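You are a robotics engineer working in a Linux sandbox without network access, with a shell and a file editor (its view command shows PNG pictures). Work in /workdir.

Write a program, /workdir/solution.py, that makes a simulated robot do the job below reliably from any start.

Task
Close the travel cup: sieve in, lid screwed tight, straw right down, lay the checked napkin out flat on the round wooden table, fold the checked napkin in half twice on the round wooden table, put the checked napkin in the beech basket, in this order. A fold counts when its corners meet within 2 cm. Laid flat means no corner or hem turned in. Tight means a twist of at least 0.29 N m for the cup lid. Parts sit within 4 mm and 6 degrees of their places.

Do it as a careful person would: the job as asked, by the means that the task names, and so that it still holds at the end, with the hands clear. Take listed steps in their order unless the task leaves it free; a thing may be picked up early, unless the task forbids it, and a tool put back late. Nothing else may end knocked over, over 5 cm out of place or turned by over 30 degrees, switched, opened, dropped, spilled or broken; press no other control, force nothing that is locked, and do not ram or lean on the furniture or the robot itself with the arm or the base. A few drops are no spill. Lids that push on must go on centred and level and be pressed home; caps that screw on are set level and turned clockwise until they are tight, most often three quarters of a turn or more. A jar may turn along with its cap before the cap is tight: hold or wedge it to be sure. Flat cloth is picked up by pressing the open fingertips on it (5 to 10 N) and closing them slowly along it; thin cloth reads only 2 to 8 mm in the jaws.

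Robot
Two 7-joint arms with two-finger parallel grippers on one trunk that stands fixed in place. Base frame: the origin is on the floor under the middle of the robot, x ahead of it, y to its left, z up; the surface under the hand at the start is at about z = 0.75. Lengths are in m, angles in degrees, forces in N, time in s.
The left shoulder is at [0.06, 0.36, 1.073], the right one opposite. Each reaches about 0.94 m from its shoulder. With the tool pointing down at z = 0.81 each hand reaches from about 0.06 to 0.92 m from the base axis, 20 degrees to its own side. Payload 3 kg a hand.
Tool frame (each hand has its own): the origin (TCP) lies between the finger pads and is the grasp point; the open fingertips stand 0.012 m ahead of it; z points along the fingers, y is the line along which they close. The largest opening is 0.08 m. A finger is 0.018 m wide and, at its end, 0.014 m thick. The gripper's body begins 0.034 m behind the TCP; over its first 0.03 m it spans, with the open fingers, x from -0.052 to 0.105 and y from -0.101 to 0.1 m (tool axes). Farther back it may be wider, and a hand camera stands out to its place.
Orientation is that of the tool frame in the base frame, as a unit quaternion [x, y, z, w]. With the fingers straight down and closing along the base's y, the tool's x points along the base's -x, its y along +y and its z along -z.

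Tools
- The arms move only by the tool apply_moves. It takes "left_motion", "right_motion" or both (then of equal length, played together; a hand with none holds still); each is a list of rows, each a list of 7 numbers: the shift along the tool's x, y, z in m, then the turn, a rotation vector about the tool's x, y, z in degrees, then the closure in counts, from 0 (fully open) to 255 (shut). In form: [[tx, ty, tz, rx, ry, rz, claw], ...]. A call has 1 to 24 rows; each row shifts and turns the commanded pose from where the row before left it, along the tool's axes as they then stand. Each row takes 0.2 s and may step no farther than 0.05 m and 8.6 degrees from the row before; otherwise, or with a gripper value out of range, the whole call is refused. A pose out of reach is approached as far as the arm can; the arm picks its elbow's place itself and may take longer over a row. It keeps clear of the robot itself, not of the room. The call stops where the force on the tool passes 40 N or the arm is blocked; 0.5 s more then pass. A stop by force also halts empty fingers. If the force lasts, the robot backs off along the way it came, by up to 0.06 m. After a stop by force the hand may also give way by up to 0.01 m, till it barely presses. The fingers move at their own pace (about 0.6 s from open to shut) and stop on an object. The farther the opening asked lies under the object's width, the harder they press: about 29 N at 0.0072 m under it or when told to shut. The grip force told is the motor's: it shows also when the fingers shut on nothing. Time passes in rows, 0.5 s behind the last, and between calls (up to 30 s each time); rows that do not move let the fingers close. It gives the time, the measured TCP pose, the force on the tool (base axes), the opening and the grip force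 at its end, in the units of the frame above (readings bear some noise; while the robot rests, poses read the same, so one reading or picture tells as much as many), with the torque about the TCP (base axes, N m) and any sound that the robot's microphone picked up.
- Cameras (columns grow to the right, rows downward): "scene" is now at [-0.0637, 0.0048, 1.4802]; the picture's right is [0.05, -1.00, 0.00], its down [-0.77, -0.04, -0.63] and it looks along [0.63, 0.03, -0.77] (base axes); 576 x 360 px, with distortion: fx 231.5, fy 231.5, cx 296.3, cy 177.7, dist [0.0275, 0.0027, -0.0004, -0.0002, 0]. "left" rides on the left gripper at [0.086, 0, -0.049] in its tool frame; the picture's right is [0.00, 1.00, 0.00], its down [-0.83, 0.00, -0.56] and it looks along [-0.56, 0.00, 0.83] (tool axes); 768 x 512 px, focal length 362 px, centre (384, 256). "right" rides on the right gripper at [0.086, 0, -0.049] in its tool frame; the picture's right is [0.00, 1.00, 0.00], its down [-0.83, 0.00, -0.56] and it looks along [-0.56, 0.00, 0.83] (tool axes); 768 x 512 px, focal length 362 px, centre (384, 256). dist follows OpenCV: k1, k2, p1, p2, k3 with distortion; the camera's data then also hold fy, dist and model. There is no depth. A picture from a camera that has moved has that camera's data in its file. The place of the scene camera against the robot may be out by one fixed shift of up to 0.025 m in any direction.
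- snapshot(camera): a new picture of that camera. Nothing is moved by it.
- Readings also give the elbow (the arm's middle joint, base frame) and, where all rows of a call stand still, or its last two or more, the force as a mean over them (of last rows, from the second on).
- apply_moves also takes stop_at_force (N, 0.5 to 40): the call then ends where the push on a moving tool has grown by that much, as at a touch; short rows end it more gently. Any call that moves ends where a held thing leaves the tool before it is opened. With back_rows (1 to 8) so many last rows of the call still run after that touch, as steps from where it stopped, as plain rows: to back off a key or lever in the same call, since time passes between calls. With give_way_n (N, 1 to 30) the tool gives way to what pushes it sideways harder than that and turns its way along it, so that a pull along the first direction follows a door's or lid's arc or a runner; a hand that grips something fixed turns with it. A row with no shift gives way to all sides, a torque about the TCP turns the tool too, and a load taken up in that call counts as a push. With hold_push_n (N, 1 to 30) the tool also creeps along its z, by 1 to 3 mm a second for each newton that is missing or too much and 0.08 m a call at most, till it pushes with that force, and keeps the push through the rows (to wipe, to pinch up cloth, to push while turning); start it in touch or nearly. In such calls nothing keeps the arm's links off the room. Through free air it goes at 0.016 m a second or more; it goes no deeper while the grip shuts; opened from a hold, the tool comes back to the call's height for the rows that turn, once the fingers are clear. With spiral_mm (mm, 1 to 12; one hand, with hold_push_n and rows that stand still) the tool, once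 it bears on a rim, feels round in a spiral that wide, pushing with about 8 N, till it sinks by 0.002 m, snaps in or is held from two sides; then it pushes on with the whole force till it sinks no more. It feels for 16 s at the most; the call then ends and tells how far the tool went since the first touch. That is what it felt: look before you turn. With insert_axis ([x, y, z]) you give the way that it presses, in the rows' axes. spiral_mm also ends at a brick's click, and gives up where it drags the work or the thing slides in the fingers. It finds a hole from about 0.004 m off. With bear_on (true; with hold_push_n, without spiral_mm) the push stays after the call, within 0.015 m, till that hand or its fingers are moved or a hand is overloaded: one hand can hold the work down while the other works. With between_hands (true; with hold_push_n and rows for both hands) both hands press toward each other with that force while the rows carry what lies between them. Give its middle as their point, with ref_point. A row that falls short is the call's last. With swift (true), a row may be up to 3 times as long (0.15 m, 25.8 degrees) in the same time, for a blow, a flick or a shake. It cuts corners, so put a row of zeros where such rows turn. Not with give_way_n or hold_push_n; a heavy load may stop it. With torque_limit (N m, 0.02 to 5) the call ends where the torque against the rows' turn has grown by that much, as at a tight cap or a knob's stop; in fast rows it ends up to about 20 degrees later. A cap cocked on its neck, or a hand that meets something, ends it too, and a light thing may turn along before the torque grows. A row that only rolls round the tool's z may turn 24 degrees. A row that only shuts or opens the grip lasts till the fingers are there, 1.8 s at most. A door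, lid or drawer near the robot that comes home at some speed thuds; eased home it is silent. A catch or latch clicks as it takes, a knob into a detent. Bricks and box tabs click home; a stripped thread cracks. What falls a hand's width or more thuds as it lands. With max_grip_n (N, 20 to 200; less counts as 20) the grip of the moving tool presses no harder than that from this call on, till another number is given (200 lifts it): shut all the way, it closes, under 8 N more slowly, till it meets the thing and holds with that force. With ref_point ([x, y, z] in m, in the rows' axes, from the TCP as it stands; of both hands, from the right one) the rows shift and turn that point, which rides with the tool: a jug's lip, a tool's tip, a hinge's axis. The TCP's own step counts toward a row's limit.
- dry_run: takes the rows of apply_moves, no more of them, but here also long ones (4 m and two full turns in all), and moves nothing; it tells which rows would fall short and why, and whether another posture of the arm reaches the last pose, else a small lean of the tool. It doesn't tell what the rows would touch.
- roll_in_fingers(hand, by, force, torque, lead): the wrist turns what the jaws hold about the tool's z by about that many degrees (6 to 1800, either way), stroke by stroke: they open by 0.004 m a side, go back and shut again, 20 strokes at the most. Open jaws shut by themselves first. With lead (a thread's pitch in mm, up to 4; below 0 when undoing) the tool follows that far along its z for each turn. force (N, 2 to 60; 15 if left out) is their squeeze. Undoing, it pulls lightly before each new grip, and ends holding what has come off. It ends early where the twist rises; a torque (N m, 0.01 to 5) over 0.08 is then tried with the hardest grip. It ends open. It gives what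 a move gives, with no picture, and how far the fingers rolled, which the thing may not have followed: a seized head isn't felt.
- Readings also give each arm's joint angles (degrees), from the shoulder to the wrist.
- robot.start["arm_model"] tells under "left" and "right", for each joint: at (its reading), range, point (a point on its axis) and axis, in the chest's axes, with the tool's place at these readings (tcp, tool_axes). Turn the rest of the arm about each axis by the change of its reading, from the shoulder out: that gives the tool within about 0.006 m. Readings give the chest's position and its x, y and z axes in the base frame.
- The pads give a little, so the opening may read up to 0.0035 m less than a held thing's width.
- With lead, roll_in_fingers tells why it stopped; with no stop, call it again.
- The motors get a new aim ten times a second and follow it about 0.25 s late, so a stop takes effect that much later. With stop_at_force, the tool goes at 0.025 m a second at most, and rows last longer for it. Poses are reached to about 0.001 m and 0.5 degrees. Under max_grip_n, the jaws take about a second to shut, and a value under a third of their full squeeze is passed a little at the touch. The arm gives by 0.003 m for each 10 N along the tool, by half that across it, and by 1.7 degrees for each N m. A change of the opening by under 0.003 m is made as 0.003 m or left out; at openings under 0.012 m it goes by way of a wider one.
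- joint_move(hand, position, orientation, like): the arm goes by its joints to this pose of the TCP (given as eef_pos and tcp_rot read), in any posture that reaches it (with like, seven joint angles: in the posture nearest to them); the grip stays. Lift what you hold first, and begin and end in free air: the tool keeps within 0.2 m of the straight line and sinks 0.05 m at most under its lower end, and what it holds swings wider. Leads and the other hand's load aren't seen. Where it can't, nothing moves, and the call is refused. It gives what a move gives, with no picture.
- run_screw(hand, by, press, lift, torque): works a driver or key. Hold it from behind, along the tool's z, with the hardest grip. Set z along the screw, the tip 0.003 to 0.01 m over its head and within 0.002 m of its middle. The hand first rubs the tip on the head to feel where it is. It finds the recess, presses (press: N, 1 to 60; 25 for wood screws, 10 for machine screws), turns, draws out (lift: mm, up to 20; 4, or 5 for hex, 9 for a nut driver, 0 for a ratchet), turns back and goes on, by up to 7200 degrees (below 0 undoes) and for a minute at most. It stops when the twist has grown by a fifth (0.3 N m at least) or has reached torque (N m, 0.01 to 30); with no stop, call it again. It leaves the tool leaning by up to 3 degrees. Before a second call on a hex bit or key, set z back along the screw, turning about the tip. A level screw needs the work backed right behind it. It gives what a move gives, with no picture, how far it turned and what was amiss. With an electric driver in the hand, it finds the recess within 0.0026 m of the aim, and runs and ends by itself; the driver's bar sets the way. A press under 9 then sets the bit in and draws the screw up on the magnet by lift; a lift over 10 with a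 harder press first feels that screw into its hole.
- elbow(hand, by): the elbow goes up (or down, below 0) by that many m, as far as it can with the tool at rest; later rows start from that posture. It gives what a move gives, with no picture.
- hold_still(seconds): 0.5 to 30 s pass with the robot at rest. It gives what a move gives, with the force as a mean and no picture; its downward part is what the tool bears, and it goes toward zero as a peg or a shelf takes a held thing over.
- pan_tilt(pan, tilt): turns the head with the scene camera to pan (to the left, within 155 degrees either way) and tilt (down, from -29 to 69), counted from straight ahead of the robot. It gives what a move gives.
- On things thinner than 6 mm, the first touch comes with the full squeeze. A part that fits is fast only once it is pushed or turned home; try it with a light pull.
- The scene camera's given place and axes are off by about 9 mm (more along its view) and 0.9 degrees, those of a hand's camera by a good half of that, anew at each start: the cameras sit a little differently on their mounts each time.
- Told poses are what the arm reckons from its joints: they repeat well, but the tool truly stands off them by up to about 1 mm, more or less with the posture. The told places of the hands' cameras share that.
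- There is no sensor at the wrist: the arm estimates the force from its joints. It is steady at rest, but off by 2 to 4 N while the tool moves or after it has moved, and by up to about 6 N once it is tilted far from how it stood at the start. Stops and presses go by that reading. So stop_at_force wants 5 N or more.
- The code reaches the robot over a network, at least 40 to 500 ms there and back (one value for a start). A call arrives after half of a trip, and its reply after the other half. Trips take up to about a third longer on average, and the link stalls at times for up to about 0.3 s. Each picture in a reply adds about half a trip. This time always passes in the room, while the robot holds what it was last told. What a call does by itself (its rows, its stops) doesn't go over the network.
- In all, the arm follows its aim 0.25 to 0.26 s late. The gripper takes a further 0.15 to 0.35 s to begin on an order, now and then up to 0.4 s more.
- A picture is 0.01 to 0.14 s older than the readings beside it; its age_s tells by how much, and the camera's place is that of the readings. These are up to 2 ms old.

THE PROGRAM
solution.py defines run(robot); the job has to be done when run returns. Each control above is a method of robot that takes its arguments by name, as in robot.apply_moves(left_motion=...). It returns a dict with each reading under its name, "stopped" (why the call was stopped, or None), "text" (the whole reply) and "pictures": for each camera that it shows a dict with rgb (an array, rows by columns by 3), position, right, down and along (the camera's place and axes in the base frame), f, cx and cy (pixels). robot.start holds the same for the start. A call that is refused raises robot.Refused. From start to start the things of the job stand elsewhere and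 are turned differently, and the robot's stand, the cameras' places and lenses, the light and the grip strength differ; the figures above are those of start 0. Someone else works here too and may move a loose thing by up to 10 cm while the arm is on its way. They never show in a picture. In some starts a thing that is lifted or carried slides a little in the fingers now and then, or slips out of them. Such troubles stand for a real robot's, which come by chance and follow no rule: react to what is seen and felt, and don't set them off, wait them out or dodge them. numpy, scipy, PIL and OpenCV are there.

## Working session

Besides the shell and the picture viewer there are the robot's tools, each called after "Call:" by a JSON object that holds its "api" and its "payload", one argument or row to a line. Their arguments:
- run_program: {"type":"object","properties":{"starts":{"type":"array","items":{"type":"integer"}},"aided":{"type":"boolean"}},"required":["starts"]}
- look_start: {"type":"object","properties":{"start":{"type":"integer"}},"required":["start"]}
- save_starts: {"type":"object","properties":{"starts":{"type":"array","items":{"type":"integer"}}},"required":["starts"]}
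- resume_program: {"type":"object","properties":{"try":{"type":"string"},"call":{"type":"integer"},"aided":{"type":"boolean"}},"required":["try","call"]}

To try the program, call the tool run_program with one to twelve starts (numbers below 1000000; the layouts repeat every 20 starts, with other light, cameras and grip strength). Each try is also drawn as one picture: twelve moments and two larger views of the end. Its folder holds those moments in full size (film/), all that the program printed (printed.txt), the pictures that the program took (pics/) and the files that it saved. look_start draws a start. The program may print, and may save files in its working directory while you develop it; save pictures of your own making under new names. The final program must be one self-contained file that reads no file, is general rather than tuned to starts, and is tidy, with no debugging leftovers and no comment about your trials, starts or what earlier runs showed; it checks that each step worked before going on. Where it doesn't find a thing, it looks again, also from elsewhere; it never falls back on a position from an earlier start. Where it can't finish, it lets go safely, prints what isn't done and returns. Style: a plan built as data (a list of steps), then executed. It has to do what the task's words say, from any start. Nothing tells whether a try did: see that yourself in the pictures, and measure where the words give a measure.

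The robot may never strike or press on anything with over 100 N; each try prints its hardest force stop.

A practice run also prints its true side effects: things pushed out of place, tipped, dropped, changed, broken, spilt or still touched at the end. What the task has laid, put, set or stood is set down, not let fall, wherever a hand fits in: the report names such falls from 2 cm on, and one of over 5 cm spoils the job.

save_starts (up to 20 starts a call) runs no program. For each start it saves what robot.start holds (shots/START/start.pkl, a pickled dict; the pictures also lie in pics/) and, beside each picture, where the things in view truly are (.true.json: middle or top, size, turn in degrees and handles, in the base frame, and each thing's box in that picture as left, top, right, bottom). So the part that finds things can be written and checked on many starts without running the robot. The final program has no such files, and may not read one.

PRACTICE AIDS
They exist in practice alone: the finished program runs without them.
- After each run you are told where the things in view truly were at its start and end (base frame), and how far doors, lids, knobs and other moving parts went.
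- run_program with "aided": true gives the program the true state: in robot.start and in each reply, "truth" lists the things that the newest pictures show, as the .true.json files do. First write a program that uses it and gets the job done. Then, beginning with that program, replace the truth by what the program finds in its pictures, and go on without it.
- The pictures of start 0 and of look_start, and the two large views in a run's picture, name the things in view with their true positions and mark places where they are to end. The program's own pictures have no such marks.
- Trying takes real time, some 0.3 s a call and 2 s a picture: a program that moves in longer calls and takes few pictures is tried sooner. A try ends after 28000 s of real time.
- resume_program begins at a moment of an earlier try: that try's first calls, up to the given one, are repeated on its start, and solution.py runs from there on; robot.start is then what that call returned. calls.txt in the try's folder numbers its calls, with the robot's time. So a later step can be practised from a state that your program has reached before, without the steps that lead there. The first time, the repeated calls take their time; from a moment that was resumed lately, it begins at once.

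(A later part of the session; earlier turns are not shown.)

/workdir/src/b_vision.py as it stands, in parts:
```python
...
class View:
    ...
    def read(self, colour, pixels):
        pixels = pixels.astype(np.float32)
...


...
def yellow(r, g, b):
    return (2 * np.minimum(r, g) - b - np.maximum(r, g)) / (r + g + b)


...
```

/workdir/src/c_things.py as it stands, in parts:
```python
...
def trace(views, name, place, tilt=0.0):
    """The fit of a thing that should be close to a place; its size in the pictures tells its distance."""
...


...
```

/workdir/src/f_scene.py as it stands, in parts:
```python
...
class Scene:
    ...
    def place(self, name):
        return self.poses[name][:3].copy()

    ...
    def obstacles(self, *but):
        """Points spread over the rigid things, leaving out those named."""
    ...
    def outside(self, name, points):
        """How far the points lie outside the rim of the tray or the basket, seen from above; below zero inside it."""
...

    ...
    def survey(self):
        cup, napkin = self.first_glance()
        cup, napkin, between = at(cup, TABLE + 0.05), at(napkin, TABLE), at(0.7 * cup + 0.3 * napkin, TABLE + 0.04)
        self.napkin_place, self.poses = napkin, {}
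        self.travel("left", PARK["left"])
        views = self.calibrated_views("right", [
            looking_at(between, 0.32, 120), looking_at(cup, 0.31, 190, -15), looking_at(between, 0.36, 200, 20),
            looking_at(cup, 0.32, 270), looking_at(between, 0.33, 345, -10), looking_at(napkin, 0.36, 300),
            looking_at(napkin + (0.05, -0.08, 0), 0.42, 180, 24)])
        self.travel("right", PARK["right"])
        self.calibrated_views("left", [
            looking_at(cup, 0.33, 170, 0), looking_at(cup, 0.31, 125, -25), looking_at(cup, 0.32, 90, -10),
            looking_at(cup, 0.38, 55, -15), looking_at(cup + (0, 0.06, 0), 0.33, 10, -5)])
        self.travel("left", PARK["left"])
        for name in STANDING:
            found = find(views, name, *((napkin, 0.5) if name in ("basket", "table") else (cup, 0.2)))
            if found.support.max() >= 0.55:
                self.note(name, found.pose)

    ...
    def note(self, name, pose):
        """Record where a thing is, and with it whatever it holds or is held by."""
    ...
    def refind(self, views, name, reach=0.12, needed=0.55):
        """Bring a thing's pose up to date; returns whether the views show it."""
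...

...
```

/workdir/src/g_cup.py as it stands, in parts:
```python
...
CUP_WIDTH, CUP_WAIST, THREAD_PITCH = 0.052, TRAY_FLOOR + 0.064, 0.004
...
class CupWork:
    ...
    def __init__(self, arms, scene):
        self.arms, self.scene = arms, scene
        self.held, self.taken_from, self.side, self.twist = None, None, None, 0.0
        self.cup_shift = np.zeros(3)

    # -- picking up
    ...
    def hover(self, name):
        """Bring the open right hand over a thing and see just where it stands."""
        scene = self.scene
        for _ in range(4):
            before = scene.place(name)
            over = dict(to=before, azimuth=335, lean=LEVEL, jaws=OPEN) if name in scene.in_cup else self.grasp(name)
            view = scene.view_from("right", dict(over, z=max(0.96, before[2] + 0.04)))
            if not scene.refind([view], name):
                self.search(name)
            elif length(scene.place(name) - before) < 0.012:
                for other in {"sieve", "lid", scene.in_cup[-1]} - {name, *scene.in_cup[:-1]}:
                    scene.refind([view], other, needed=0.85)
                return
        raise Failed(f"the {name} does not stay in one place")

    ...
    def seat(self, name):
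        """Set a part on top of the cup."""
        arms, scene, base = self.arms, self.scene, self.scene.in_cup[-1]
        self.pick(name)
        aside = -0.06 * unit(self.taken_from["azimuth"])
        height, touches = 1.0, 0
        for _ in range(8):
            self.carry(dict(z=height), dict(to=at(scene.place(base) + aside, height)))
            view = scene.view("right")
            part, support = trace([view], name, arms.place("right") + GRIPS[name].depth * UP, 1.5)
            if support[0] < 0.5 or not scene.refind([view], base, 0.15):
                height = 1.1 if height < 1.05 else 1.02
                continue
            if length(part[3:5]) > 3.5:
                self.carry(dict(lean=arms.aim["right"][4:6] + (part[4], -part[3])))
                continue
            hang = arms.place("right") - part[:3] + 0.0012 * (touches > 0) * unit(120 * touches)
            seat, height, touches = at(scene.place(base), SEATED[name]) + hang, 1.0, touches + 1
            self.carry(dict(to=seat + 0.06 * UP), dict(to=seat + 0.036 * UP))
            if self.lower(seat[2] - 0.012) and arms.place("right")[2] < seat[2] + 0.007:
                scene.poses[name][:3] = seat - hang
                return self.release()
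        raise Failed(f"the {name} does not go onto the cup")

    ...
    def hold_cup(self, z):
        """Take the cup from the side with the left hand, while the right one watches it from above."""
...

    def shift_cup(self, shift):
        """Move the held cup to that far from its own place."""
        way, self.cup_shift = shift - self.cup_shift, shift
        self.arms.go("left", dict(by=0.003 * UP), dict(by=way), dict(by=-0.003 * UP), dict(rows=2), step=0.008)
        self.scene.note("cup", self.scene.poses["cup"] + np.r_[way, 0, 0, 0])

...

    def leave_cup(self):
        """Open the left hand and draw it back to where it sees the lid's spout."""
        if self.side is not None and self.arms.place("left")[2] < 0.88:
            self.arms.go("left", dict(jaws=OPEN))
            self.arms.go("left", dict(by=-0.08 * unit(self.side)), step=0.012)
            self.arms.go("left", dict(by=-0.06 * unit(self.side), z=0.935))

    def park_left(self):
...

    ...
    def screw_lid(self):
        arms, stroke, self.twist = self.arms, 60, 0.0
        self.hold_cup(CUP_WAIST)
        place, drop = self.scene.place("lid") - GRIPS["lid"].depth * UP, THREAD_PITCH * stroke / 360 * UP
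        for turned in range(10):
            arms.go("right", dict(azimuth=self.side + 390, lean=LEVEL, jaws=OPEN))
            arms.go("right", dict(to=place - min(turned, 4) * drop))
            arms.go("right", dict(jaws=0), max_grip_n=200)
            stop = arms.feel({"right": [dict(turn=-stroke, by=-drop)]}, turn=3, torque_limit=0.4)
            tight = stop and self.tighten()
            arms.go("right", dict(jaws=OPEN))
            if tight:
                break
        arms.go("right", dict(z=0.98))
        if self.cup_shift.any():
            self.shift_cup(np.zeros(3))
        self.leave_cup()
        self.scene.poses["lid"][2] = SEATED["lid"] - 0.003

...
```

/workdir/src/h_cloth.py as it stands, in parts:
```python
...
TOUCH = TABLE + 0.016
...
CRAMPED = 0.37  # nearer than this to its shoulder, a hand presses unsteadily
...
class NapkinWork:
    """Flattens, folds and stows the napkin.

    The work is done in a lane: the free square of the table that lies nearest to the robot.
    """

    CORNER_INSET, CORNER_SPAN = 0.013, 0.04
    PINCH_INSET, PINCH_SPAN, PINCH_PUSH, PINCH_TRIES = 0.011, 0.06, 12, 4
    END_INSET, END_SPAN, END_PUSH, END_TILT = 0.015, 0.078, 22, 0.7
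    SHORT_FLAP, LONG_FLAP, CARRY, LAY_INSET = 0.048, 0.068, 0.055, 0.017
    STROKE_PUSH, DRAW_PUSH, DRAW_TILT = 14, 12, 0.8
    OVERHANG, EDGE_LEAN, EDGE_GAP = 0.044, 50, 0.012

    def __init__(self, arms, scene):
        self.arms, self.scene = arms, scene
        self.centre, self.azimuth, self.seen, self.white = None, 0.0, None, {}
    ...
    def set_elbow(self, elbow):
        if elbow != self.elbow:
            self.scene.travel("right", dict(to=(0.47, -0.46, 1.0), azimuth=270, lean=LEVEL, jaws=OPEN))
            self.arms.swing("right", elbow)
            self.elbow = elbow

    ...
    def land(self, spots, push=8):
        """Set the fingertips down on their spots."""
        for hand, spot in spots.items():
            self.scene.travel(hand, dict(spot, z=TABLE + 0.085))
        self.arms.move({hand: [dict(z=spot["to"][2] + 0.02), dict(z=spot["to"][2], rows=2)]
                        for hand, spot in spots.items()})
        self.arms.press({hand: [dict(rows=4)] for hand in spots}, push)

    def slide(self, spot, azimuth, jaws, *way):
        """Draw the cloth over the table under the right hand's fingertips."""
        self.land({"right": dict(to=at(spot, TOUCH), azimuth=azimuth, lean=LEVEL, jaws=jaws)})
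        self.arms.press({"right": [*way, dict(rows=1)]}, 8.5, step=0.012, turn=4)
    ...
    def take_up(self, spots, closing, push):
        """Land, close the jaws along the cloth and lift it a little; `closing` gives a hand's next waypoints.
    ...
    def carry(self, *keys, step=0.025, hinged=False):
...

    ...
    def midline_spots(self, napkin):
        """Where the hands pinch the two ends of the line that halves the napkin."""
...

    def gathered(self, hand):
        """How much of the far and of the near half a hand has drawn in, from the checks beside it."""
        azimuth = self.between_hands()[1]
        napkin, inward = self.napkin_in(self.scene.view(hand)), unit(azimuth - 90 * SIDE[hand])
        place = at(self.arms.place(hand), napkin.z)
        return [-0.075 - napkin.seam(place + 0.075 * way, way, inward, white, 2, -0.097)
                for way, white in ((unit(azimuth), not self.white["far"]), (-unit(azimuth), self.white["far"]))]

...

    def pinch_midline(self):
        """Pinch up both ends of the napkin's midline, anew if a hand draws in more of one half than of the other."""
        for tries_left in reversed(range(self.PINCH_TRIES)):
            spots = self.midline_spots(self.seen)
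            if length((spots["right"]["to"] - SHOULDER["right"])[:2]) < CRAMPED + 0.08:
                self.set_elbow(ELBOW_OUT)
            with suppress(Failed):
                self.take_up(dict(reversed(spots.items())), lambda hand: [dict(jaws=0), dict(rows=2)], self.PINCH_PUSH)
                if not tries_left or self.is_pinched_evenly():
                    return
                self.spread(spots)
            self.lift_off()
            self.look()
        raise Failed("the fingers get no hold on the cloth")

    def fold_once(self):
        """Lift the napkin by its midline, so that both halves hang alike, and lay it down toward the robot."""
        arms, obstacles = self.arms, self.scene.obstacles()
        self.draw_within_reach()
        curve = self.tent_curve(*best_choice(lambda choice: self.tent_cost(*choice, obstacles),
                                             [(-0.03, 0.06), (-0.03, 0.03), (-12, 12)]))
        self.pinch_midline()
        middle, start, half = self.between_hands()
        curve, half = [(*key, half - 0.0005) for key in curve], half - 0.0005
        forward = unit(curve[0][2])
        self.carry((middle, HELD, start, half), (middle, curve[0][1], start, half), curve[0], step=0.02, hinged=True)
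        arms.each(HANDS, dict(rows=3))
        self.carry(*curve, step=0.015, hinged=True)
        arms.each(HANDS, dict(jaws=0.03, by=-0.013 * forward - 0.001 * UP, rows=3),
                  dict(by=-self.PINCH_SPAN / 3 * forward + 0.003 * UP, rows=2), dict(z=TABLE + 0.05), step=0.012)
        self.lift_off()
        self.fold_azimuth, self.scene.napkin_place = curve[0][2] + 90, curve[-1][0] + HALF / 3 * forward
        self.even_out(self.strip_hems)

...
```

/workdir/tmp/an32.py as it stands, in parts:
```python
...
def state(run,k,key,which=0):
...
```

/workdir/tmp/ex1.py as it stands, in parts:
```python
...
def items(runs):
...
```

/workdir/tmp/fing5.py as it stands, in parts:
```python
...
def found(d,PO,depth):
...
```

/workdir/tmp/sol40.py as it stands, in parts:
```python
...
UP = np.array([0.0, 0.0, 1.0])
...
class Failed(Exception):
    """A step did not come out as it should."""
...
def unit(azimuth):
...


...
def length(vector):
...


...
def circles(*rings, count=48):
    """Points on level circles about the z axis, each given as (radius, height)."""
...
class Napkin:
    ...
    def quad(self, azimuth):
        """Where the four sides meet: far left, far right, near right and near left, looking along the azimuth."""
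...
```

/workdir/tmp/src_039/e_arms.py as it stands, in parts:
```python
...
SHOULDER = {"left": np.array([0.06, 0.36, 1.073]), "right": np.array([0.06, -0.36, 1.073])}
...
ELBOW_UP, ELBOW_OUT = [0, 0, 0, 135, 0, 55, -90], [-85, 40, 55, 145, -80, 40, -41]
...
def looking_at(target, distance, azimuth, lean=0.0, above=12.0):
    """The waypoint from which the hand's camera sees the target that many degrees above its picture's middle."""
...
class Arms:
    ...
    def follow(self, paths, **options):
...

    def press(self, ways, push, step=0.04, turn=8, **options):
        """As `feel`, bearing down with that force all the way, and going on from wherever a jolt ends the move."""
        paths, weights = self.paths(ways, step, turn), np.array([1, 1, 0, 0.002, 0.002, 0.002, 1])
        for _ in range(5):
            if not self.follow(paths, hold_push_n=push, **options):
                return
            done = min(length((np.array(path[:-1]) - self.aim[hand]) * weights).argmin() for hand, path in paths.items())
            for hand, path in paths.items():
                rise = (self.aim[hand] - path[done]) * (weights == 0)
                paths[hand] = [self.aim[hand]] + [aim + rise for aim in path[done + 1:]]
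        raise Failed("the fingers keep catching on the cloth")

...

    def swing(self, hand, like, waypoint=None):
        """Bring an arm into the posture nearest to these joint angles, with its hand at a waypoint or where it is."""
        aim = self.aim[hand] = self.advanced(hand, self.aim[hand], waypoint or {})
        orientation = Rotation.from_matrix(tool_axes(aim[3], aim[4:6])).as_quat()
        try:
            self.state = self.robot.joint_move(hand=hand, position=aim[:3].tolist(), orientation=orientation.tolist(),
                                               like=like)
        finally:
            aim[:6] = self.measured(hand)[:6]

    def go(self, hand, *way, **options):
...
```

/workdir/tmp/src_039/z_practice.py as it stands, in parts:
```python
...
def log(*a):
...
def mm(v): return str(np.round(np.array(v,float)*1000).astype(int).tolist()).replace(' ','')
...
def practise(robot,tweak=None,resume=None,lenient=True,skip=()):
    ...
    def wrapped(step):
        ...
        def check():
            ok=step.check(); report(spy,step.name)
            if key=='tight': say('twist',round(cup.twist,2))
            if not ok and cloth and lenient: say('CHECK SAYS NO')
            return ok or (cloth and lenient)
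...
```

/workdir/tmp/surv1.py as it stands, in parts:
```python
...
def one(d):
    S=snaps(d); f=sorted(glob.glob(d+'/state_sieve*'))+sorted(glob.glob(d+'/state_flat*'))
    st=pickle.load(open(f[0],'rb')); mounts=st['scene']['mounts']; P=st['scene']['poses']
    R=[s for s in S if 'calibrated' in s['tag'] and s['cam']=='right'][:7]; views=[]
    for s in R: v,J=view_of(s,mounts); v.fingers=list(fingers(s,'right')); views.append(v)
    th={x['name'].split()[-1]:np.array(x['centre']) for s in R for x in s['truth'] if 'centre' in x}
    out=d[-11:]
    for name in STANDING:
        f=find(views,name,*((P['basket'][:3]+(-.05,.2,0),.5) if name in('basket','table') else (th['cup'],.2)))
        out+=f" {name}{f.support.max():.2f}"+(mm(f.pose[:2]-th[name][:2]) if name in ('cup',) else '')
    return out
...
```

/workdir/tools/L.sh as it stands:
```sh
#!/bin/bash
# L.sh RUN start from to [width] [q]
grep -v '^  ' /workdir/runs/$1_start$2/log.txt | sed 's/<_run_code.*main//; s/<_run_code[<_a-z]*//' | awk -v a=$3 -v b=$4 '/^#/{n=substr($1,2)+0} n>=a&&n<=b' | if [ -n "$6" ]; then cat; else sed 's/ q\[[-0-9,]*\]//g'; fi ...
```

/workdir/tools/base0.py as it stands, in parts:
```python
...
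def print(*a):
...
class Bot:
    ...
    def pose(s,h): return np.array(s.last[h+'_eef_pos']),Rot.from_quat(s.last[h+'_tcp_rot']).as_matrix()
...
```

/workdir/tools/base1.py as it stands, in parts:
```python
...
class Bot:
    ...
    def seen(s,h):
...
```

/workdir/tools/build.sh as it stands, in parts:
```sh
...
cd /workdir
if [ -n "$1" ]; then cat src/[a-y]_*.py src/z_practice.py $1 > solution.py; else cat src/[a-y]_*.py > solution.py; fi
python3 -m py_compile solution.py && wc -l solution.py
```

```bash
cd /workdir; python3 - <<'E'
p='src/b_vision.py'; s=open(p).read()
s=s.replace('''    return (2 * np.minimum(r, g) - b - np.maximum(r, g)) / (r + g + b)
''','''    share = (2 * np.minimum(r, g) - b - np.maximum(r, g)) / (r + g + b)
    return 0.08 * np.arctan((share - 0.03) / 0.06)  # a glaring yellow counts nearly as much as a deep one
''')
open(p,'w').write(s)
p='src/f_scene.py'; s=open(p).read()
s=s.replace('''            if found.support.max() >= 0.55:
                self.note(name, found.pose)''','''            evidence = trace(views, "straw shaft", found.pose[:3]) if name == "straw" else found
            if evidence.support.max() >= 0.55:
                self.note(name, found.pose)''')
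open(p,'w').write(s)
s=open('tmp/surv1.py').read()
s=s.replace('''        out+=f" {name}''','''        if name=='straw': out+=' shaft'+str(trace(views,'straw shaft',f.pose[:3]).support.round(1))+str(trace(views,'straw shaft',f.pose[:3]+(.04,.02,0)).support.max().round(1))
        out+=f" {name}''').replace("('cup',)","('straw',)")
open('tmp/surv1.py','w').write(s)
E
python3 tmp/surv1.py 040; tools/L.sh 040 5 50 104 150 | grep -v "travel<"
```

```text
/040_start0 cup1.00 sieve1.00 lid0.92 shaft[0.4 0.7 0.  0.8 0.6 0.  0. ]0.8 straw1.00[-0.6,-0.7] tray0.98 basket0.99 table0.99
/040_start1 cup1.00 sieve1.00 lid0.97 shaft[0.  1.  0.  0.8 0.7 0.9 0. ]0.8 straw0.85[-2.1,-0.3] tray0.97 basket0.98 table0.98
040_start10 cup1.00 sieve1.00 lid0.95 shaft[0.9 1.  0.4 0.9 0.8 0.9 0. ]0.4 straw0.92[-0.1,-0.1] tray0.98 basket0.91 table0.98
040_start14 cup1.00 sieve1.00 lid1.00 shaft[0.6 1.  0.9 0.9 0.8 0.7 0. ]0.7 straw1.00[-0.2,-0.4] tray0.97 basket0.96 table0.96
040_start15 cup1.00 sieve1.00 lid1.00 shaft[0.1 1.  0.9 0.9 0.9 0.6 0. ]0.5 straw1.00[0.3,-0.4] tray0.98 basket1.00 table0.95
/040_start2 cup1.00 sieve1.00 lid1.00 shaft[0.  1.  0.1 0.8 0.  0.4 0. ]0.7 straw0.63[1.3,0.8] tray0.99 basket0.94 table0.95
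/040_start3 cup1.00 sieve1.00 lid1.00 shaft[0.8 1.  0.9 0.9 0.9 1.  0. ]0.5 straw1.00[-0.7,-0.1] tray0.99 basket0.98 table0.97
/040_start4 cup1.00 sieve1.00 lid0.88 shaft[0.5 1.  0.9 0.9 0.8 0.8 0. ]0.5 straw0.93[-0.3,1.2] tray0.99 basket0.97 table0.97
/040_start5 cup1.00 sieve1.00 lid0.95 shaft[0.2 1.  0.  0.9 0.5 0.8 0. ]1.0 straw0.62[0.6,0.1] tray0.99 basket1.00 table0.97
/040_start6 cup1.00 sieve1.00 lid0.89 shaft[0.  1.  0.9 0.7 0.4 0.  0. ]0.6 straw1.00[-0.3,-0.1] tray0.97 basket0.97 table1.00
/040_start8 cup1.00 sieve1.00 lid0.88 shaft[0.  1.  0.9 0.6 0.  0.  0. ]0.6 straw1.00[0.4,0.3] tray0.98 basket0.96 table0.85
/040_start9 cup1.00 sieve1.00 lid0.84 shaft[0.8 1.  0.9 0.8 0.9 0.6 0. ]0.7 straw1.00[-0.5,-1.1] tray0.97 basket0.91 table0.94
#50 t97 hold_cup<make_room<pick l[462,-116,900] F[1,-2,2] T0.17 w0.0799 g0 
#51 PIC right expect<hold_cup<make_room cup[611,-141,814] sieve[612,-141,869] straw[711,-56,849] lid[611,-54,774]
#52 t98 hold_cup<make_room<pick l[502,-123,831] F[1,-3,1] T0.24 w0.0799 g0 
#53 PIC right expect<hold_cup<make_room cup[611,-141,814] sieve[612,-141,869] straw[711,-56,849] lid[611,-54,774]
#54 t99 hold_cup<make_room<pick l[550,-132,831] F[0,-2,2] T0.06 w0.0799 g0 
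#55 PIC right expect<hold_cup<make_room cup[611,-141,814] sieve[612,-141,869] straw[711,-56,849] lid[611,-54,774]
#56 t102 hold_cup<make_room<pick l[612,-141,830] F[0,-2,2] T0.18 w0.0799 g0 
#57 PIC right expect<hold_cup<make_room cup[611,-141,814] sieve[612,-141,869] straw[711,-56,849] lid[611,-54,774]
#58 t104 hold_cup<make_room<pick l[612,-141,830] F[0,-2,2] T0.18 w0.052 g43 
#59 PIC right hold_cup<make_room<pick cup[611,-140,814] sieve[612,-141,869] straw[711,-56,849] lid[611,-54,774]
#60 t107 shift_cup<make_room<pick l[640,-158,830] F[1,-2,4] T0.18 w0.052 g44 
#61 t108 leave_cup<make_room<pick l[640,-158,830] F[0,-3,4] T0.22 w0.0799 g0 
#62 t110 leave_cup<make_room<pick l[562,-143,830] F[2,-2,2] T0.03 w0.0799 g0 
#63 t111 leave_cup<make_room<pick l[502,-133,934] F[1,-3,3] T0.2 w0.0799 g0 
#64 t117 park_left<make_room<pick l[486,131,1026] F[-1,-4,0] T0.23 w0.0799 g0 
#65 t120 park_left<make_room<pick l[371,351,1079] F[-1,1,1] T-0.02 w0.0799 g0 
#67 PIC right hover<pick<seat cup[583,-133,814] sieve[584,-133,869] straw[709,-56,849] lid[609,-54,774]
#69 PIC right expect<pick<seat cup[583,-133,814] sieve[584,-133,869] straw[709,-56,849] lid[609,-54,774]
#70 t132 pick<seat r[609,-54,779] F[0,1,0] T0.06 w0.0799 g0 
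#71 PIC right expect<pick<seat cup[583,-133,814] sieve[584,-133,869] straw[709,-56,849] lid[609,-54,774]
#72 t134 pick<seat r[609,-54,779] F[0,1,0] T0.05 w0.0602 g43 
#73 t136 pick<seat r[609,-54,824] F[0,1,-1] T0.04 w0.0602 g43 
#74 t138 seat r[564,-77,1000] F[1,0,-1] T-0.08 w0.0602 g43 
#75 PIC right seat cup[583,-133,814] sieve[584,-133,869] straw[709,-57,849] lid[564,-77,995]
#76 t140 seat r[584,-132,925] F[0,0,0] T0.11 w0.0602 g43 
#77 t142 lower<seat r[584,-132,891] F[-1,0,0] T0.01 w0.0602 g43 stopped in row 5 (right hand): the force on the tool changed by as much as was asked
#78 t143 release<seat r[584,-132,891] F[-1,0,0] T0.02 w0.0799 g0 
#79 t144 release<seat r[583,-132,970] F[0,0,0] T0.13 w0.0799 g0 
#80 PIC right is_seated cup[584,-131,814] sieve[585,-131,869] straw[709,-57,849] lid[584,-131,886]
STEP screw the lid tight 80
#82 PIC right hover<hold_cup<screw_lid cup[584,-131,814] sieve[585,-131,869] straw[709,-57,849] lid[584,-131,886]
#83 t148 hold_cup<screw_lid r[584,-132,960] F[1,-1,0] T0.18 w0.0799 g0 
#84 t154 hold_cup<screw_lid l[442,53,968] F[-2,-2,0] T-0.01 w0.0799 g0 
#85 t157 hold_cup<screw_lid l[436,-106,901] F[1,-2,3] T0.08 w0.0799 g0 
#86 PIC right expect<hold_cup<screw_lid cup[584,-131,814] sieve[585,-131,869] straw[709,-57,849] lid[584,-131,886]
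#87 t158 hold_cup<screw_lid l[476,-114,819] F[1,-2,3] T0.12 w0.0799 g0 
#88 PIC right expect<hold_cup<screw_lid cup[584,-131,814] sieve[585,-131,869] straw[709,-57,849] lid[584,-131,886]
#89 t160 hold_cup<screw_lid l[524,-123,819] F[0,-2,2] T0.19 w0.0799 g0 
#90 PIC right expect<hold_cup<screw_lid cup[584,-131,814] sieve[585,-131,869] straw[709,-57,849] lid[584,-131,886]
#91 t163 hold_cup<screw_lid l[584,-133,820] F[0,-2,2] T0.13 w0.0799 g0 
#92 PIC right expect<hold_cup<screw_lid cup[584,-131,814] sieve[585,-131,869] straw[709,-57,849] lid[584,-131,886]
#93 t165 hold_cup<screw_lid l[584,-133,820] F[0,-2,2] T0.12 w0.0524 g43 
#94 PIC right hold_cup<screw_lid cup[584,-133,814] sieve[583,-133,869] straw[709,-57,849] lid[584,-133,886]
#95 t166 screw_lid r[584,-132,959] F[0,1,-1] T0.09 w0.0799 g0 
#96 t167 screw_lid r[583,-133,891] F[0,0,-1] T0.06 w0.0799 g0 
#97 t169 screw_lid r[583,-133,891] F[0,0,-1] T0.03 w0.0602 g43 
#98 t176 screw_lid r[583,-133,890] F[0,2,0] T-0.01 w0.0602 g43 
#99 t177 screw_lid r[584,-133,891] F[0,1,-1] T-0.03 w0.0799 g0 
#100 t180 screw_lid r[584,-133,891] F[1,0,-1] T0.0 w0.0799 g0 
#101 t180 screw_lid r[584,-133,891] F[1,0,-2] T0.09 w0.0799 g0 
#102 t182 screw_lid r[584,-133,891] F[1,0,-2] T0.06 w0.0598 g43 
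#103 t187 screw_lid r[584,-133,890] F[0,1,1] T0.13 w0.0598 g43 
#104 t188 screw_lid r[584,-133,890] F[0,0,1] T0.08 w0.0799 g0 
```

```bash
cd /workdir; grep -n -B12 "fell short" runs/040_start14/log.txt | grep -v "^[0-9]*-  " | cut -c1-260 | head -24; echo; grep -h "out of reach" runs/0{38,39,40}_start*/log.txt | cut -c1-220 | head -20
```

```text
288-#257 t708 travel<look<strip_hems r[484,-186,810] F[-2,-2,1] T-0.18 w0.0167 g0 q[-70,-91,98,138,96,84,-42]  right hand out of reach, approached as far as the arm can: row 1 (row 1: the arm would meet the other arm; short by 0.03 m and 0.0 degrees)
289-Traceback (most recent call last):
300:    raise Failed(f"the {hand} hand fell short of its place")
301:<run_path>.Failed: the right hand fell short of its place
302-
303:SAY Could not fold the napkin once: the right hand fell short of its place

#103 t234 let_go<_run_code<_run_module_as_main l[465,-351,819] F[0,0,0] T-0.26 w0.0495 g0 q[51,44,14,94,-14,44,-17] r[482,-494,847] F[-2,1,0] T-0.03 w0.0498 g0 q[-122,17,104,167,-45,24,-66]  left hand out of reach, appro
#302 t597 land<slide<glide r[441,-366,766] F[0,0,0] T0.14 w0.08 g0 q[-156,-20,164,154,37,8,-209]  right hand out of reach, approached as far as the arm can: row 1 (row 1: joint 3, 7 at its end (1 is at the shoulder); sho
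#257 t708 travel<look<strip_hems r[484,-186,810] F[-2,-2,1] T-0.18 w0.0167 g0 q[-70,-91,98,138,96,84,-42]  right hand out of reach, approached as far as the arm can: row 1 (row 1: the arm would meet the other arm; short 
#259 t713 let_go<_run_code<_run_module_as_main l[400,44,999] F[0,1,2] T-0.26 w0.0495 g0 q[16,-10,27,140,6,49,-52] r[484,-186,811] F[0,-2,0] T-0.09 w0.0488 g0 q[-70,-90,98,138,96,84,-42]  right hand out of reach, approach
#272 t610 land<slide<glide r[458,-379,764] F[0,-2,5] T-0.17 w0.08 g0 q[-159,-21,164,152,36,10,-209]  right hand out of reach, approached as far as the arm can: row 2 (row 2: joint 3, 7 at its end (1 is at the shoulder); 
#333 t827 land<slide<glide r[472,-330,765] F[0,-2,1] T0.15 w0.08 g0 q[-153,-22,164,149,32,11,-209]  right hand out of reach, approached as far as the arm can: row 3 (row 3: joint 3, 7 at its end (1 is at the shoulder); s
```

```bash
cd /workdir; for d in runs/0{38,39,40}_start*; do grep -H "stopped in\|blocked" $d/log.txt | grep -v "as much as was asked\|left the tool\|torque" | sed 's/runs.//; s/.log.txt:/ /; s/ T-\?[0-9.]* / /g; s/stopped in //' | cut -c1-250; done | awk '{k=$1" "$4; c[k]++; if(c[k]<=1) print}' | head -50
```

```text
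038_start10 #99 t226 take_up<scoop<fold_twice l[463,-348,764] F[-1,0,-1] w0.0033 g33 q[53,49,12,94,-16,37,-16] r[482,-493,764] F[-7,0,27] w0.0 g8 q[-53,20,33,160,-56,14,-57] row 18 (right hand): the force on the tool passed its limit at 40 N (the rea
039_start10 #158 t274 land<slide<draw_out r[463,-360,764] F[-1,1,4] w0.0111 g0 q[15,15,-2,166,-18,-2,17] row 4 (right hand): the force on the tool passed its limit at 40 N (the readings are from after the stop)
039_start10 #163 t280 slide<draw_out<flatten r[463,-356,764] F[0,1,2] w0.0111 g0 q[16,15,-2,166,-18,-2,18] row 2 (right hand): the force on the tool passed its limit at 40 N (the readings are from after the stop)
039_start10 #237 t446 take_up<tk<scoop l[477,-349,763] F[-1,1,1] w0.0651 g0 q[53,50,11,92,-14,39,-17] r[491,-481,764] F[-2,1,2] w0.0645 g0 q[-58,23,36,157,-77,13,-39] row 3 (right hand): the force on the tool passed its limit at 40 N (the readings ar
039_start14 #184 t400 take_up<tk<scoop r[408,-523,763] F[0,-1,2] w0.0207 g0 q[-18,19,-2,156,23,3,-132] row 4 (right hand): the force on the tool passed its limit at 40 N (the readings are from after the stop)
039_start14 #262 t598 unroll<fold_twice<_run_code r[532,-343,770] F[-1,-2,10] w0.0799 g0 q[-37,30,29,139,-59,14,-47] row 11 (right hand): the force on the tool passed its limit at 40 N (the readings are from after the stop)
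039_start2 #258 t464 take_up<tk<scoop l[389,-282,763] F[0,1,2] w0.0648 g0 q[46,58,21,80,-26,46,-11] r[386,-424,764] F[0,1,0] w0.0735 g0 q[-113,77,70,157,-104,70,-48] row 3 (right hand): the force on the tool passed its limit at 40 N (the readings are
039_start2 #280 t502 unroll<fold_twice<_run_code r[523,-325,769] F[-1,0,2] w0.0725 g0 q[-35,30,30,140,-55,16,-48] row 10 (right hand): the force on the tool passed its limit at 40 N (the readings are from after the stop)
039_start3 #196 t402 take_up<tk<scoop r[404,-521,763] F[-1,-2,0] w0.0272 g0 q[-17,19,-2,157,26,3,-134] row 3 (right hand): the force on the tool passed its limit at 40 N (the readings are from after the stop)
039_start3 #275 t589 unroll<fold_twice<_run_code r[525,-339,771] F[2,0,2] w0.0796 g0 q[-33,28,26,141,-56,13,-48] row 10 (right hand): the force on the tool passed its limit at 40 N (the readings are from after the stop)
039_start4 #334 t717 unroll<fold_twice<_run_code r[529,-432,772] F[-1,0,3] w0.0801 g0 q[-136,-32,144,139,66,19,-143] row 11 (right hand): the force on the tool passed its limit at 40 N (the readings are from after the stop)
039_start5 #188 t367 unroll<fold_twice<_run_code r[467,-213,770] F[-1,-1,12] w0.0799 g0 q[-24,29,27,140,-61,15,-34] row 11 (right hand): the force on the tool passed its limit at 40 N (the readings are from after the stop)
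039_start8 #65 t135 travel<pick<seat r[671,-67,896] F[0,0,5] w0.0798 g0 q[21,32,5,101,-5,43,9] row 7 (right hand): the force on the tool passed its limit at 56 N (the readings are from after the stop)
039_start8 <run_path>.Failed: a move was stopped: row 7 (right hand): the force on the tool passed its limit at 56 N (the readings are from after the stop)
039_start8 SAY Could not set the lid on: a move was stopped: row 7 (right hand): the force on the tool passed its limit at 56 N (the readings are from after the stop)
039_start8 #123 t262 take_up<tk<scoop r[404,-524,763] F[0,0,2] w0.026 g0 q[-17,19,-3,156,23,3,-130] row 3 (right hand): the force on the tool passed its limit at 40 N (the readings are from after the stop)
039_start8 #203 t450 unroll<fold_twice<_run_code r[528,-357,769] F[-2,-1,2] w0.0722 g0 q[-39,30,30,139,-56,16,-51] row 10 (right hand): the force on the tool passed its limit at 40 N (the readings are from after the stop)
040_start10 #359 t873 land<draw_top<even_out r[466,-540,764] F[-3,0,6] w0.0459 g0 q[-18,15,2,167,-1,-2,2] row 4 (right hand): the force on the tool passed its limit at 40 N (the readings are from after the stop)
040_start14 #123 t342 land<take_up<pinch_midline l[549,-205,788] F[-1,2,0] w0.0519 g0 q[34,60,22,71,-24,53,-30] r[552,-534,801] F[-1,-2,2] w0.0517 g0 q[-46,26,23,132,-26,23,-91] row 4 (right hand): the force on the tool passed its limit at 58 N (the 
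040_start2 #305 t677 unroll<fold_twice<_run_code r[524,-337,768] F[1,1,2] w0.0651 g0 q[-36,30,30,140,-53,17,-53] row 9 (right hand): the force on the tool passed its limit at 40 N (the readings are from after the stop)
040_start3 #368 t913 unroll<fold_twice<_run_code r[528,-245,770] F[-1,-1,5] w0.0796 g0 q[-21,30,27,137,-59,16,-26] row 11 (right hand): the force on the tool passed its limit at 40 N (the readings are from after the stop)
040_start4 #461 t1031 unroll<fold_twice<_run_code r[521,-361,772] F[0,-2,2] w0.0794 g0 q[-30,28,26,141,-62,13,-36] row 12 (right hand): the force on the tool passed its limit at 40 N (the readings are from after the stop)
040_start6 #100 t210 land<take_up<pinch_midline l[492,-220,772] F[0,1,1] w0.0598 g0 q[35,57,23,80,-27,48,-24] r[489,-537,772] F[0,-2,-2] w0.0599 g0 q[-34,24,9,142,-13,15,-102] row 4 (right hand): the force on the tool passed its limit at 40 N (the re
040_start9 #140 t355 land<take_up<pinch_midline l[544,-210,800] F[-2,0,-1] w0.0588 g0 q[29,58,22,73,-23,53,-37] r[529,-535,802] F[0,0,-2] w0.0596 g0 q[-66,40,50,126,-53,38,-65] row 3 (right hand): the force on the tool passed its limit at 40 N (the r
```

```bash
cd /workdir; tools/L.sh 040 14 236 258 250 q | sed 's/ F\[[-0-9,]*\] T[-0-9.]* w[0-9.]* g[0-9]*//g' | cut -c1-190; echo; tools/L.sh 040 9 262 275 250 q | sed 's/ F\[[-0-9,]*\] T[-0-9.]* w[0-9.]* g[0-9]*//g' | cut -c1-190; grep -l "land<slide<glide.*out of reach" runs/0{38,39,40}_start*/log.txt
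```

```text
#236 t658 is_pinched_evenly<ev<pinch_midline r[562,-534,777] q[-146,-45,131,125,60,39,-153] 
PINCH 0.06 12 [[36,24],[19,16]] [[18,20],[19,19]] [18,22] True
#237 t662 fold_once l[581,-204,942] q[33,52,24,62,-20,70,-34] r[581,-528,941] q[-128,-33,106,124,40,54,-135] 
#238 t663 fold_once l[581,-204,942] q[33,52,24,63,-20,69,-34] r[581,-528,940] q[-128,-33,106,124,40,54,-135] 
#239 t668 fold_once l[394,-204,772] q[39,47,22,100,-26,38,-15] r[394,-529,773] q[-140,-31,129,151,72,25,-168] 
#240 t671 fold_once l[362,-204,799] q[39,42,24,105,-25,39,-12] r[361,-528,801] q[-132,-22,118,159,63,22,-164] 
#241 t673 lift_off<fold_once l[333,-175,939] q[32,21,32,115,-15,48,-17] r[333,-557,941] q[-87,-40,58,163,44,51,-158] 
#242 t676 travel<keep_left_clear<look l[400,44,999] q[16,-10,27,140,6,48,-52] 
#243 t680 travel<look<strip_hems r[507,-367,1020] q[-101,-61,81,119,44,102,-42] 
#244 PIC right look<strip_hems<even_out [[507,-207,756],[506,-541,751],[572,-506,751],[495,-184,757]] 0.54 0.77
HEMS [3,22] 0.84
HEMS [-7,2] 0.94
#245 t684 travel<land<draw_top r[487,-203,836] q[-75,-65,100,139,79,64,-41] 
#246 t686 land<draw_top<even_out r[488,-203,768] q[-80,-69,111,136,88,60,-44] 
#247 t687 land<draw_top<even_out r[488,-203,764] q[-80,-69,111,136,89,60,-44] 
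#248 t690 draw_top<even_out<fold_once r[487,-195,764] q[-80,-69,111,135,88,60,-43] 
#249 t692 draw_top<even_out<fold_once r[486,-195,810] q[-78,-59,107,138,79,56,-41] 
#250 t695 travel<look<strip_hems r[512,-371,1019] q[-100,-50,84,119,37,95,-35] 
#251 PIC right look<strip_hems<even_out [[504,-191,756],[513,-526,751],[576,-492,751],[494,-174,756]] 0.53 0.77
HEMS [3,19] 0.91
HEMS [-6,3] 0.94
#252 t698 travel<land<draw_top r[486,-193,834] q[-76,-57,103,139,75,57,-40] 
#253 t700 land<draw_top<even_out r[486,-194,766] q[-84,-60,115,136,83,52,-44] 
#254 t702 land<draw_top<even_out r[486,-194,764] q[-84,-60,115,136,83,52,-44] 
#255 t704 draw_top<even_out<fold_once r[486,-187,764] q[-80,-67,112,135,88,58,-43] 
#256 t707 draw_top<even_out<fold_once r[484,-186,810] q[-70,-91,98,138,96,84,-42] 
#257 t708 travel<look<strip_hems r[484,-186,810] q[-70,-91,98,138,96,84,-42]  right hand out of reach, approached as far as the arm can: row 1 (row 1: the arm would meet the other arm; short
Traceback (most recent call last):
<run_path>.Failed: the right hand fell short of its place

SAY Could not fold the napkin once: the right hand fell short of its place
#258 t710 let_go r[484,-186,807] q[-70,-91,98,137,96,84,-42] 

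#262 PIC right gathered<ga<<genexpr> [[655,-192,751],[671,-516,751],[419,-545,751],[413,-210,751]] 0.76 0.786
#263 t674 is_pinched_evenly<ev<pinch_midline r[513,-525,776] q[-66,43,48,128,-58,37,-57] 
PINCH 0.052 10 [[16,-14],[-9,21]] [[24,7],[34,33]] [30,22] False
#264 t675 spread<pinch_midline<fold_once l[556,-214,770] q[30,64,22,66,-24,54,-43] r[513,-525,770] q[-66,44,48,127,-59,36,-56] 
#265 t679 spread<pinch_midline<fold_once l[557,-214,763] q[30,65,21,66,-24,53,-43] r[516,-527,763] q[-64,44,46,126,-60,36,-56] 
#266 t680 spread<pinch_midline<fold_once l[556,-213,817] q[29,59,22,69,-23,57,-43] r[516,-528,818] q[-70,38,54,129,-51,40,-61] 
#267 t682 lift_off<pinch_midline<fold_once l[529,-184,957] q[23,39,27,82,-19,63,-44] r[489,-557,957] q[-102,24,87,133,-32,51,-77] 
#268 t685 travel<keep_left_clear<look l[399,42,1001] q[6,-8,28,138,6,49,-60] 
#269 t689 travel<look<pinch_midline r[607,-369,1090] q[-33,35,52,77,-20,104,18] 
#270 PIC right look<pinch_midline<fold_once [[676,-192,751],[675,-521,751],[397,-538,751],[405,-209,751]] 0.84 0.779
TRY 14 0.052 10 0.84
#271 t694 travel<land<take_up r[519,-527,836] q[-74,39,59,129,-52,43,-63] 
#272 t697 travel<land<take_up l[551,-210,836] q[28,56,23,72,-23,57,-41] 
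#273 t699 land<take_up<pinch_midline l[550,-210,768] q[29,63,22,69,-24,53,-40] r[518,-527,767] q[-67,46,49,126,-61,38,-58] 
#274 t700 land<take_up<pinch_midline l[551,-210,763] q[30,63,21,68,-24,52,-40] r[518,-526,763] q[-66,46,48,126,-62,38,-57] 
#275 t705 take_up<pinch_midline<fold_once l[551,-210,763] q[29,63,21,69,-24,52,-40] r[519,-526,763] q[-66,46,48,125,-62,38,-58] 
runs/040_start0/log.txt
runs/040_start2/log.txt
runs/040_start3/log.txt
```

```bash
cd /workdir; cp -r src tmp/src_040; python3 - <<'E'
def sub(p,*pairs):
    s=open(p).read()
    for a,b in pairs:
        assert s.count(a)==1,(p,a[:60],s.count(a)); s=s.replace(a,b)
    open(p,'w').write(s)
def cut(p,a,b):
    s=open(p).read(); i=s.index(a); j=s.index(b,i); return s[i:j]
sub('src/f_scene.py',('''            evidence = trace(views, "straw shaft", found.pose[:3]) if name == "straw" else found
            if evidence.support.max() >= 0.55:''','''            if found.support.max() >= 0.55:'''),
('''            looking_at(cup, 0.32, 270), looking_at(between, 0.33, 345, -10), looking_at(napkin, 0.36, 300),
            looking_at(napkin + (0.05, -0.08, 0), 0.42, 180, 24)])''','''            looking_at(cup + 0.1 * UP, 0.30, 215), looking_at(cup, 0.32, 270), looking_at(between, 0.33, 345, -10),
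            looking_at(napkin, 0.36, 300), looking_at(napkin + (0.05, -0.08, 0), 0.42, 180, 24)])'''))
p='src/e_arms.py'
sub(p,(cut(p,'    def press(self','    def swing('),'''    def remainder(self, paths, pressing):
        """What is left of the paths after a stop; hands that are pressing go on at the height they have come to."""
        weights = np.array([1, 1, not pressing, 0.002, 0.002, 0.002, 1])
        done = min(length((np.array(path[:-1]) - self.aim[hand]) * weights).argmin() for hand, path in paths.items())
        rises = {hand: (self.aim[hand] - path[done]) * (weights == 0) for hand, path in paths.items()}
        return {hand: [self.aim[hand]] + [aim + rises[hand] for aim in path[done + 1:]] for hand, path in paths.items()}

    def press(self, ways, push, step=0.04, turn=8):
        """As `feel`, bearing down with that force all the way, and going on from wherever a jolt ends the move."""
        paths = self.paths(ways, step, turn)
        for _ in range(5):
            if not self.follow(paths, hold_push_n=push):
                return
            paths = self.remainder(paths, True)
        raise Failed("the fingers keep catching on the cloth")

    def move(self, ways, step=0.04, turn=8, **options):
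        """As `feel`, for moves that have to arrive. Cloth that settles between narrow jaws does not end them."""
        paths, narrow = self.paths(ways, step, turn), max(map(self.width, ways)) < 0.03
        stop = self.follow(paths, **options)
        if stop and narrow and "left the tool" in stop:
            stop = self.follow(self.remainder(paths, False), **options)
        if stop:
            raise Failed("a move was stopped: " + stop.split(";")[0])
        for hand, path in paths.items():
            if length(self.place(hand) - path[-1][:3]) > 0.012:
                raise Failed(f"the {hand} hand fell short of its place")

'''))
p='src/g_cup.py'
sub(p,('''        self.cup_shift = np.zeros(3)
''','''        self.cup_home = None
'''),
(cut(p,'    def shift_cup(','    def leave_cup('),'''    def shift_cup(self, toward=None):
        """Move the held cup a little on the tray: toward a place, or else away from the other things."""
        scene = self.scene
        shifts = circles(*((radius, 0) for radius in np.linspace(0, 0.033, 8)))
        spots = scene.place("cup") + shifts
        gaps = length((scene.obstacles("tray", *scene.in_cup) - spots[:, None])[..., :2]).min(1)
        worth = gaps if toward is None else 2 * np.minimum(gaps, 0.04) - length(spots - toward)
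        shift = shifts[np.argmax(worth - 10 * np.maximum(scene.outside("tray", spots) + 0.034, 0))]
        self.arms.go("left", dict(by=0.003 * UP), dict(by=shift), dict(by=-0.003 * UP), dict(rows=2), step=0.008)
        scene.note("cup", scene.poses["cup"] + np.r_[shift, 0, 0, 0])

    def make_room(self):
        """Move the cup out of the way till its lid is on."""
        self.hold_cup(CUP_WAIST + 0.012)
        self.cup_home = self.scene.place("cup") if self.cup_home is None else self.cup_home
        self.shift_cup()
        self.leave_cup()
        self.park_left()

'''),
('''        if self.cup_shift.any():
            self.shift_cup(np.zeros(3))
''','''        if self.cup_home is not None:
            self.shift_cup(self.cup_home)
'''),
("scene.refind([view], other, needed=0.85)","scene.refind([view], other, needed=0.8)"),
('''        for _ in range(8):
            self.carry(dict(z=height)''','''        for _ in range(10):
            self.carry(dict(z=height)'''),
("0.0012 * (touches > 0) * unit(120 * touches)","0.001 * np.sqrt(touches) * unit(137 * touches)"))
p='src/h_cloth.py'
sub(p,("PINCH_INSET, PINCH_SPAN, PINCH_PUSH, PINCH_TRIES = 0.011, 0.06, 12, 4","PINCH_INSET, PINCH_SPAN, PINCH_PUSH = 0.011, 0.049, 14"),
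(cut(p,'    def gathered(','    def fold_once('),'''    def pinch_midline(self):
        spots = self.midline_spots(self.seen)
        if length((spots["right"]["to"] - SHOULDER["right"])[:2]) < CRAMPED + 0.08:
            self.set_elbow(ELBOW_OUT)
        self.take_up(dict(reversed(spots.items())), lambda hand: [dict(jaws=0), dict(rows=2)], self.PINCH_PUSH)

'''),
('''        if elbow != self.elbow:
''','''        """Bring the right arm into a posture, unless it has that one and has not drifted far from it."""
        if elbow != self.elbow or abs(self.arms.state["right_joint angles"][2] - elbow[2]) > 70:
'''))
E
grep -n "hold_push_n" src/*.py | cut -c1-150; grep -h " land<" runs/0{38,39,40}_start*/log.txt | python3 -c "
import sys,re,collections
D=collections.defaultdict(list); prev=None
for l in sys.stdin:
    tag=l.split()[2]; 
    for m in re.finditer(r'[lr]\[[-0-9]+,[-0-9]+,(\d+)\] F\[[-0-9]+,[-0-9]+,([-0-9]+)\]',l):
        if int(m[2])>=5 and 'stopped' not in l: D[tag].append(int(m[1]))
for k,v in D.items(): print(k,sorted(collections.Counter(v).items()))
"
```

```text
src/e_arms.py:175:                self.aim[hand] = self.aim_after(hand, part, options.get("hold_push_n"))
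src/e_arms.py:191:            if not self.follow(paths, hold_push_n=push):
src/h_cloth.py:131:            if not arms.feel({hand: closing(hand) for hand in spots}, hold_push_n=push, max_grip_n=20):
src/h_cloth.py:183:            self.arms.feel({"right": [draw, dict(rows=2)]}, hold_push_n=self.DRAW_PUSH, max_grip_n=20)
land<slide<draw_out [(763, 6), (764, 29)]
land<take_up<scoop [(762, 4), (763, 56), (764, 21), (768, 2)]
land<slide<flatten [(762, 1), (763, 18), (764, 19)]
land<take_up<fold_once [(763, 7), (764, 13), (765, 1)]
land<slide<glide [(763, 3), (764, 31), (765, 15)]
land<stroke<fold_twice [(763, 1), (764, 8), (765, 17), (766, 4)]
land<slide<fold_once [(763, 2), (764, 2)]
land<take_up<tk [(762, 6), (763, 42), (764, 30), (765, 1)]
land<unroll<fold_twice [(763, 1), (764, 14), (765, 33), (766, 3)]
land<draw_top<even_out [(764, 10), (765, 4)]
land<take_up<pinch_midline [(763, 65), (764, 110), (765, 8), (766, 1), (771, 1), (772, 9), (773, 3), (774, 9)]
land<slide<draw_within_reach [(763, 1), (764, 1)]
```

```bash
cd /workdir; python3 - <<'E'
p='src/h_cloth.py'; s=open(p).read()
a='''        self.arms.press({hand: [dict(rows=4)] for hand in spots}, push)

    def slide('''
assert a in s
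s=s.replace(a,'''        self.arms.press({hand: [dict(rows=4)] for hand in spots}, push)
        if max(self.arms.place(hand)[2] for hand in spots) > TOUCH + 0.0045:
            raise Failed("something keeps the fingers off the table")

    def slide(''')
open(p,'w').write(s)
p='src/z_practice.py'; s=open(p).read()
s=s.replace('''            if key=='tight':''','''            if key in('once','twice','basket'): q=napkin.seen.quad(napkin.fold_azimuth); log('SIDES',mm(length(q-np.roll(q,-1,0))),napkin.seen.checks)
            if key=='tight':''')
open(p,'w').write(s)
E
printf 'SKIP=()\ndef run(robot): practise(robot,None,skip=SKIP)\n' > tmp/x41.py; tools/build.sh tmp/x41.py; python3 tools/smoke.py 0 2>&1 | tail -5; python3 tools/smoke_cup.py 0 2>&1 | tail -5
```

```text
2004 solution.py
NEAR l:follow<carry<fold_once (0.0081, '[586,-215,918]')
NEAR r:follow<carry<fold_once (0.009, '[550,-520,797]')
NEAR r:follow<land<draw_top<even_out<fold_once (0.0122, '[515,-505,767]')
NEAR r:follow<press<land<draw_top<even_out<fold_once (0.0122, '[515,-505,767]')
NEAR r:follow<draw_top<even_out<fold_once (0.0122, '[516,-505,767]')
grasp straw 270 [-0. -0.] 0.03 [711,-56,925] 0.3
  left ik 0.0 [  59   26    3  127 -125   75  -23] elbow [0.16 0.17 1.32]
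  left ik 0.0 [ 53   7   0 131 -63  93 -33] elbow [0.13 0.26 1.38]
  left ik 0.0 [ 47 -40 -33 148 -22  68 -41] elbow [-0.01  0.5   1.36]
[] 127.7 5.615740060806274
```

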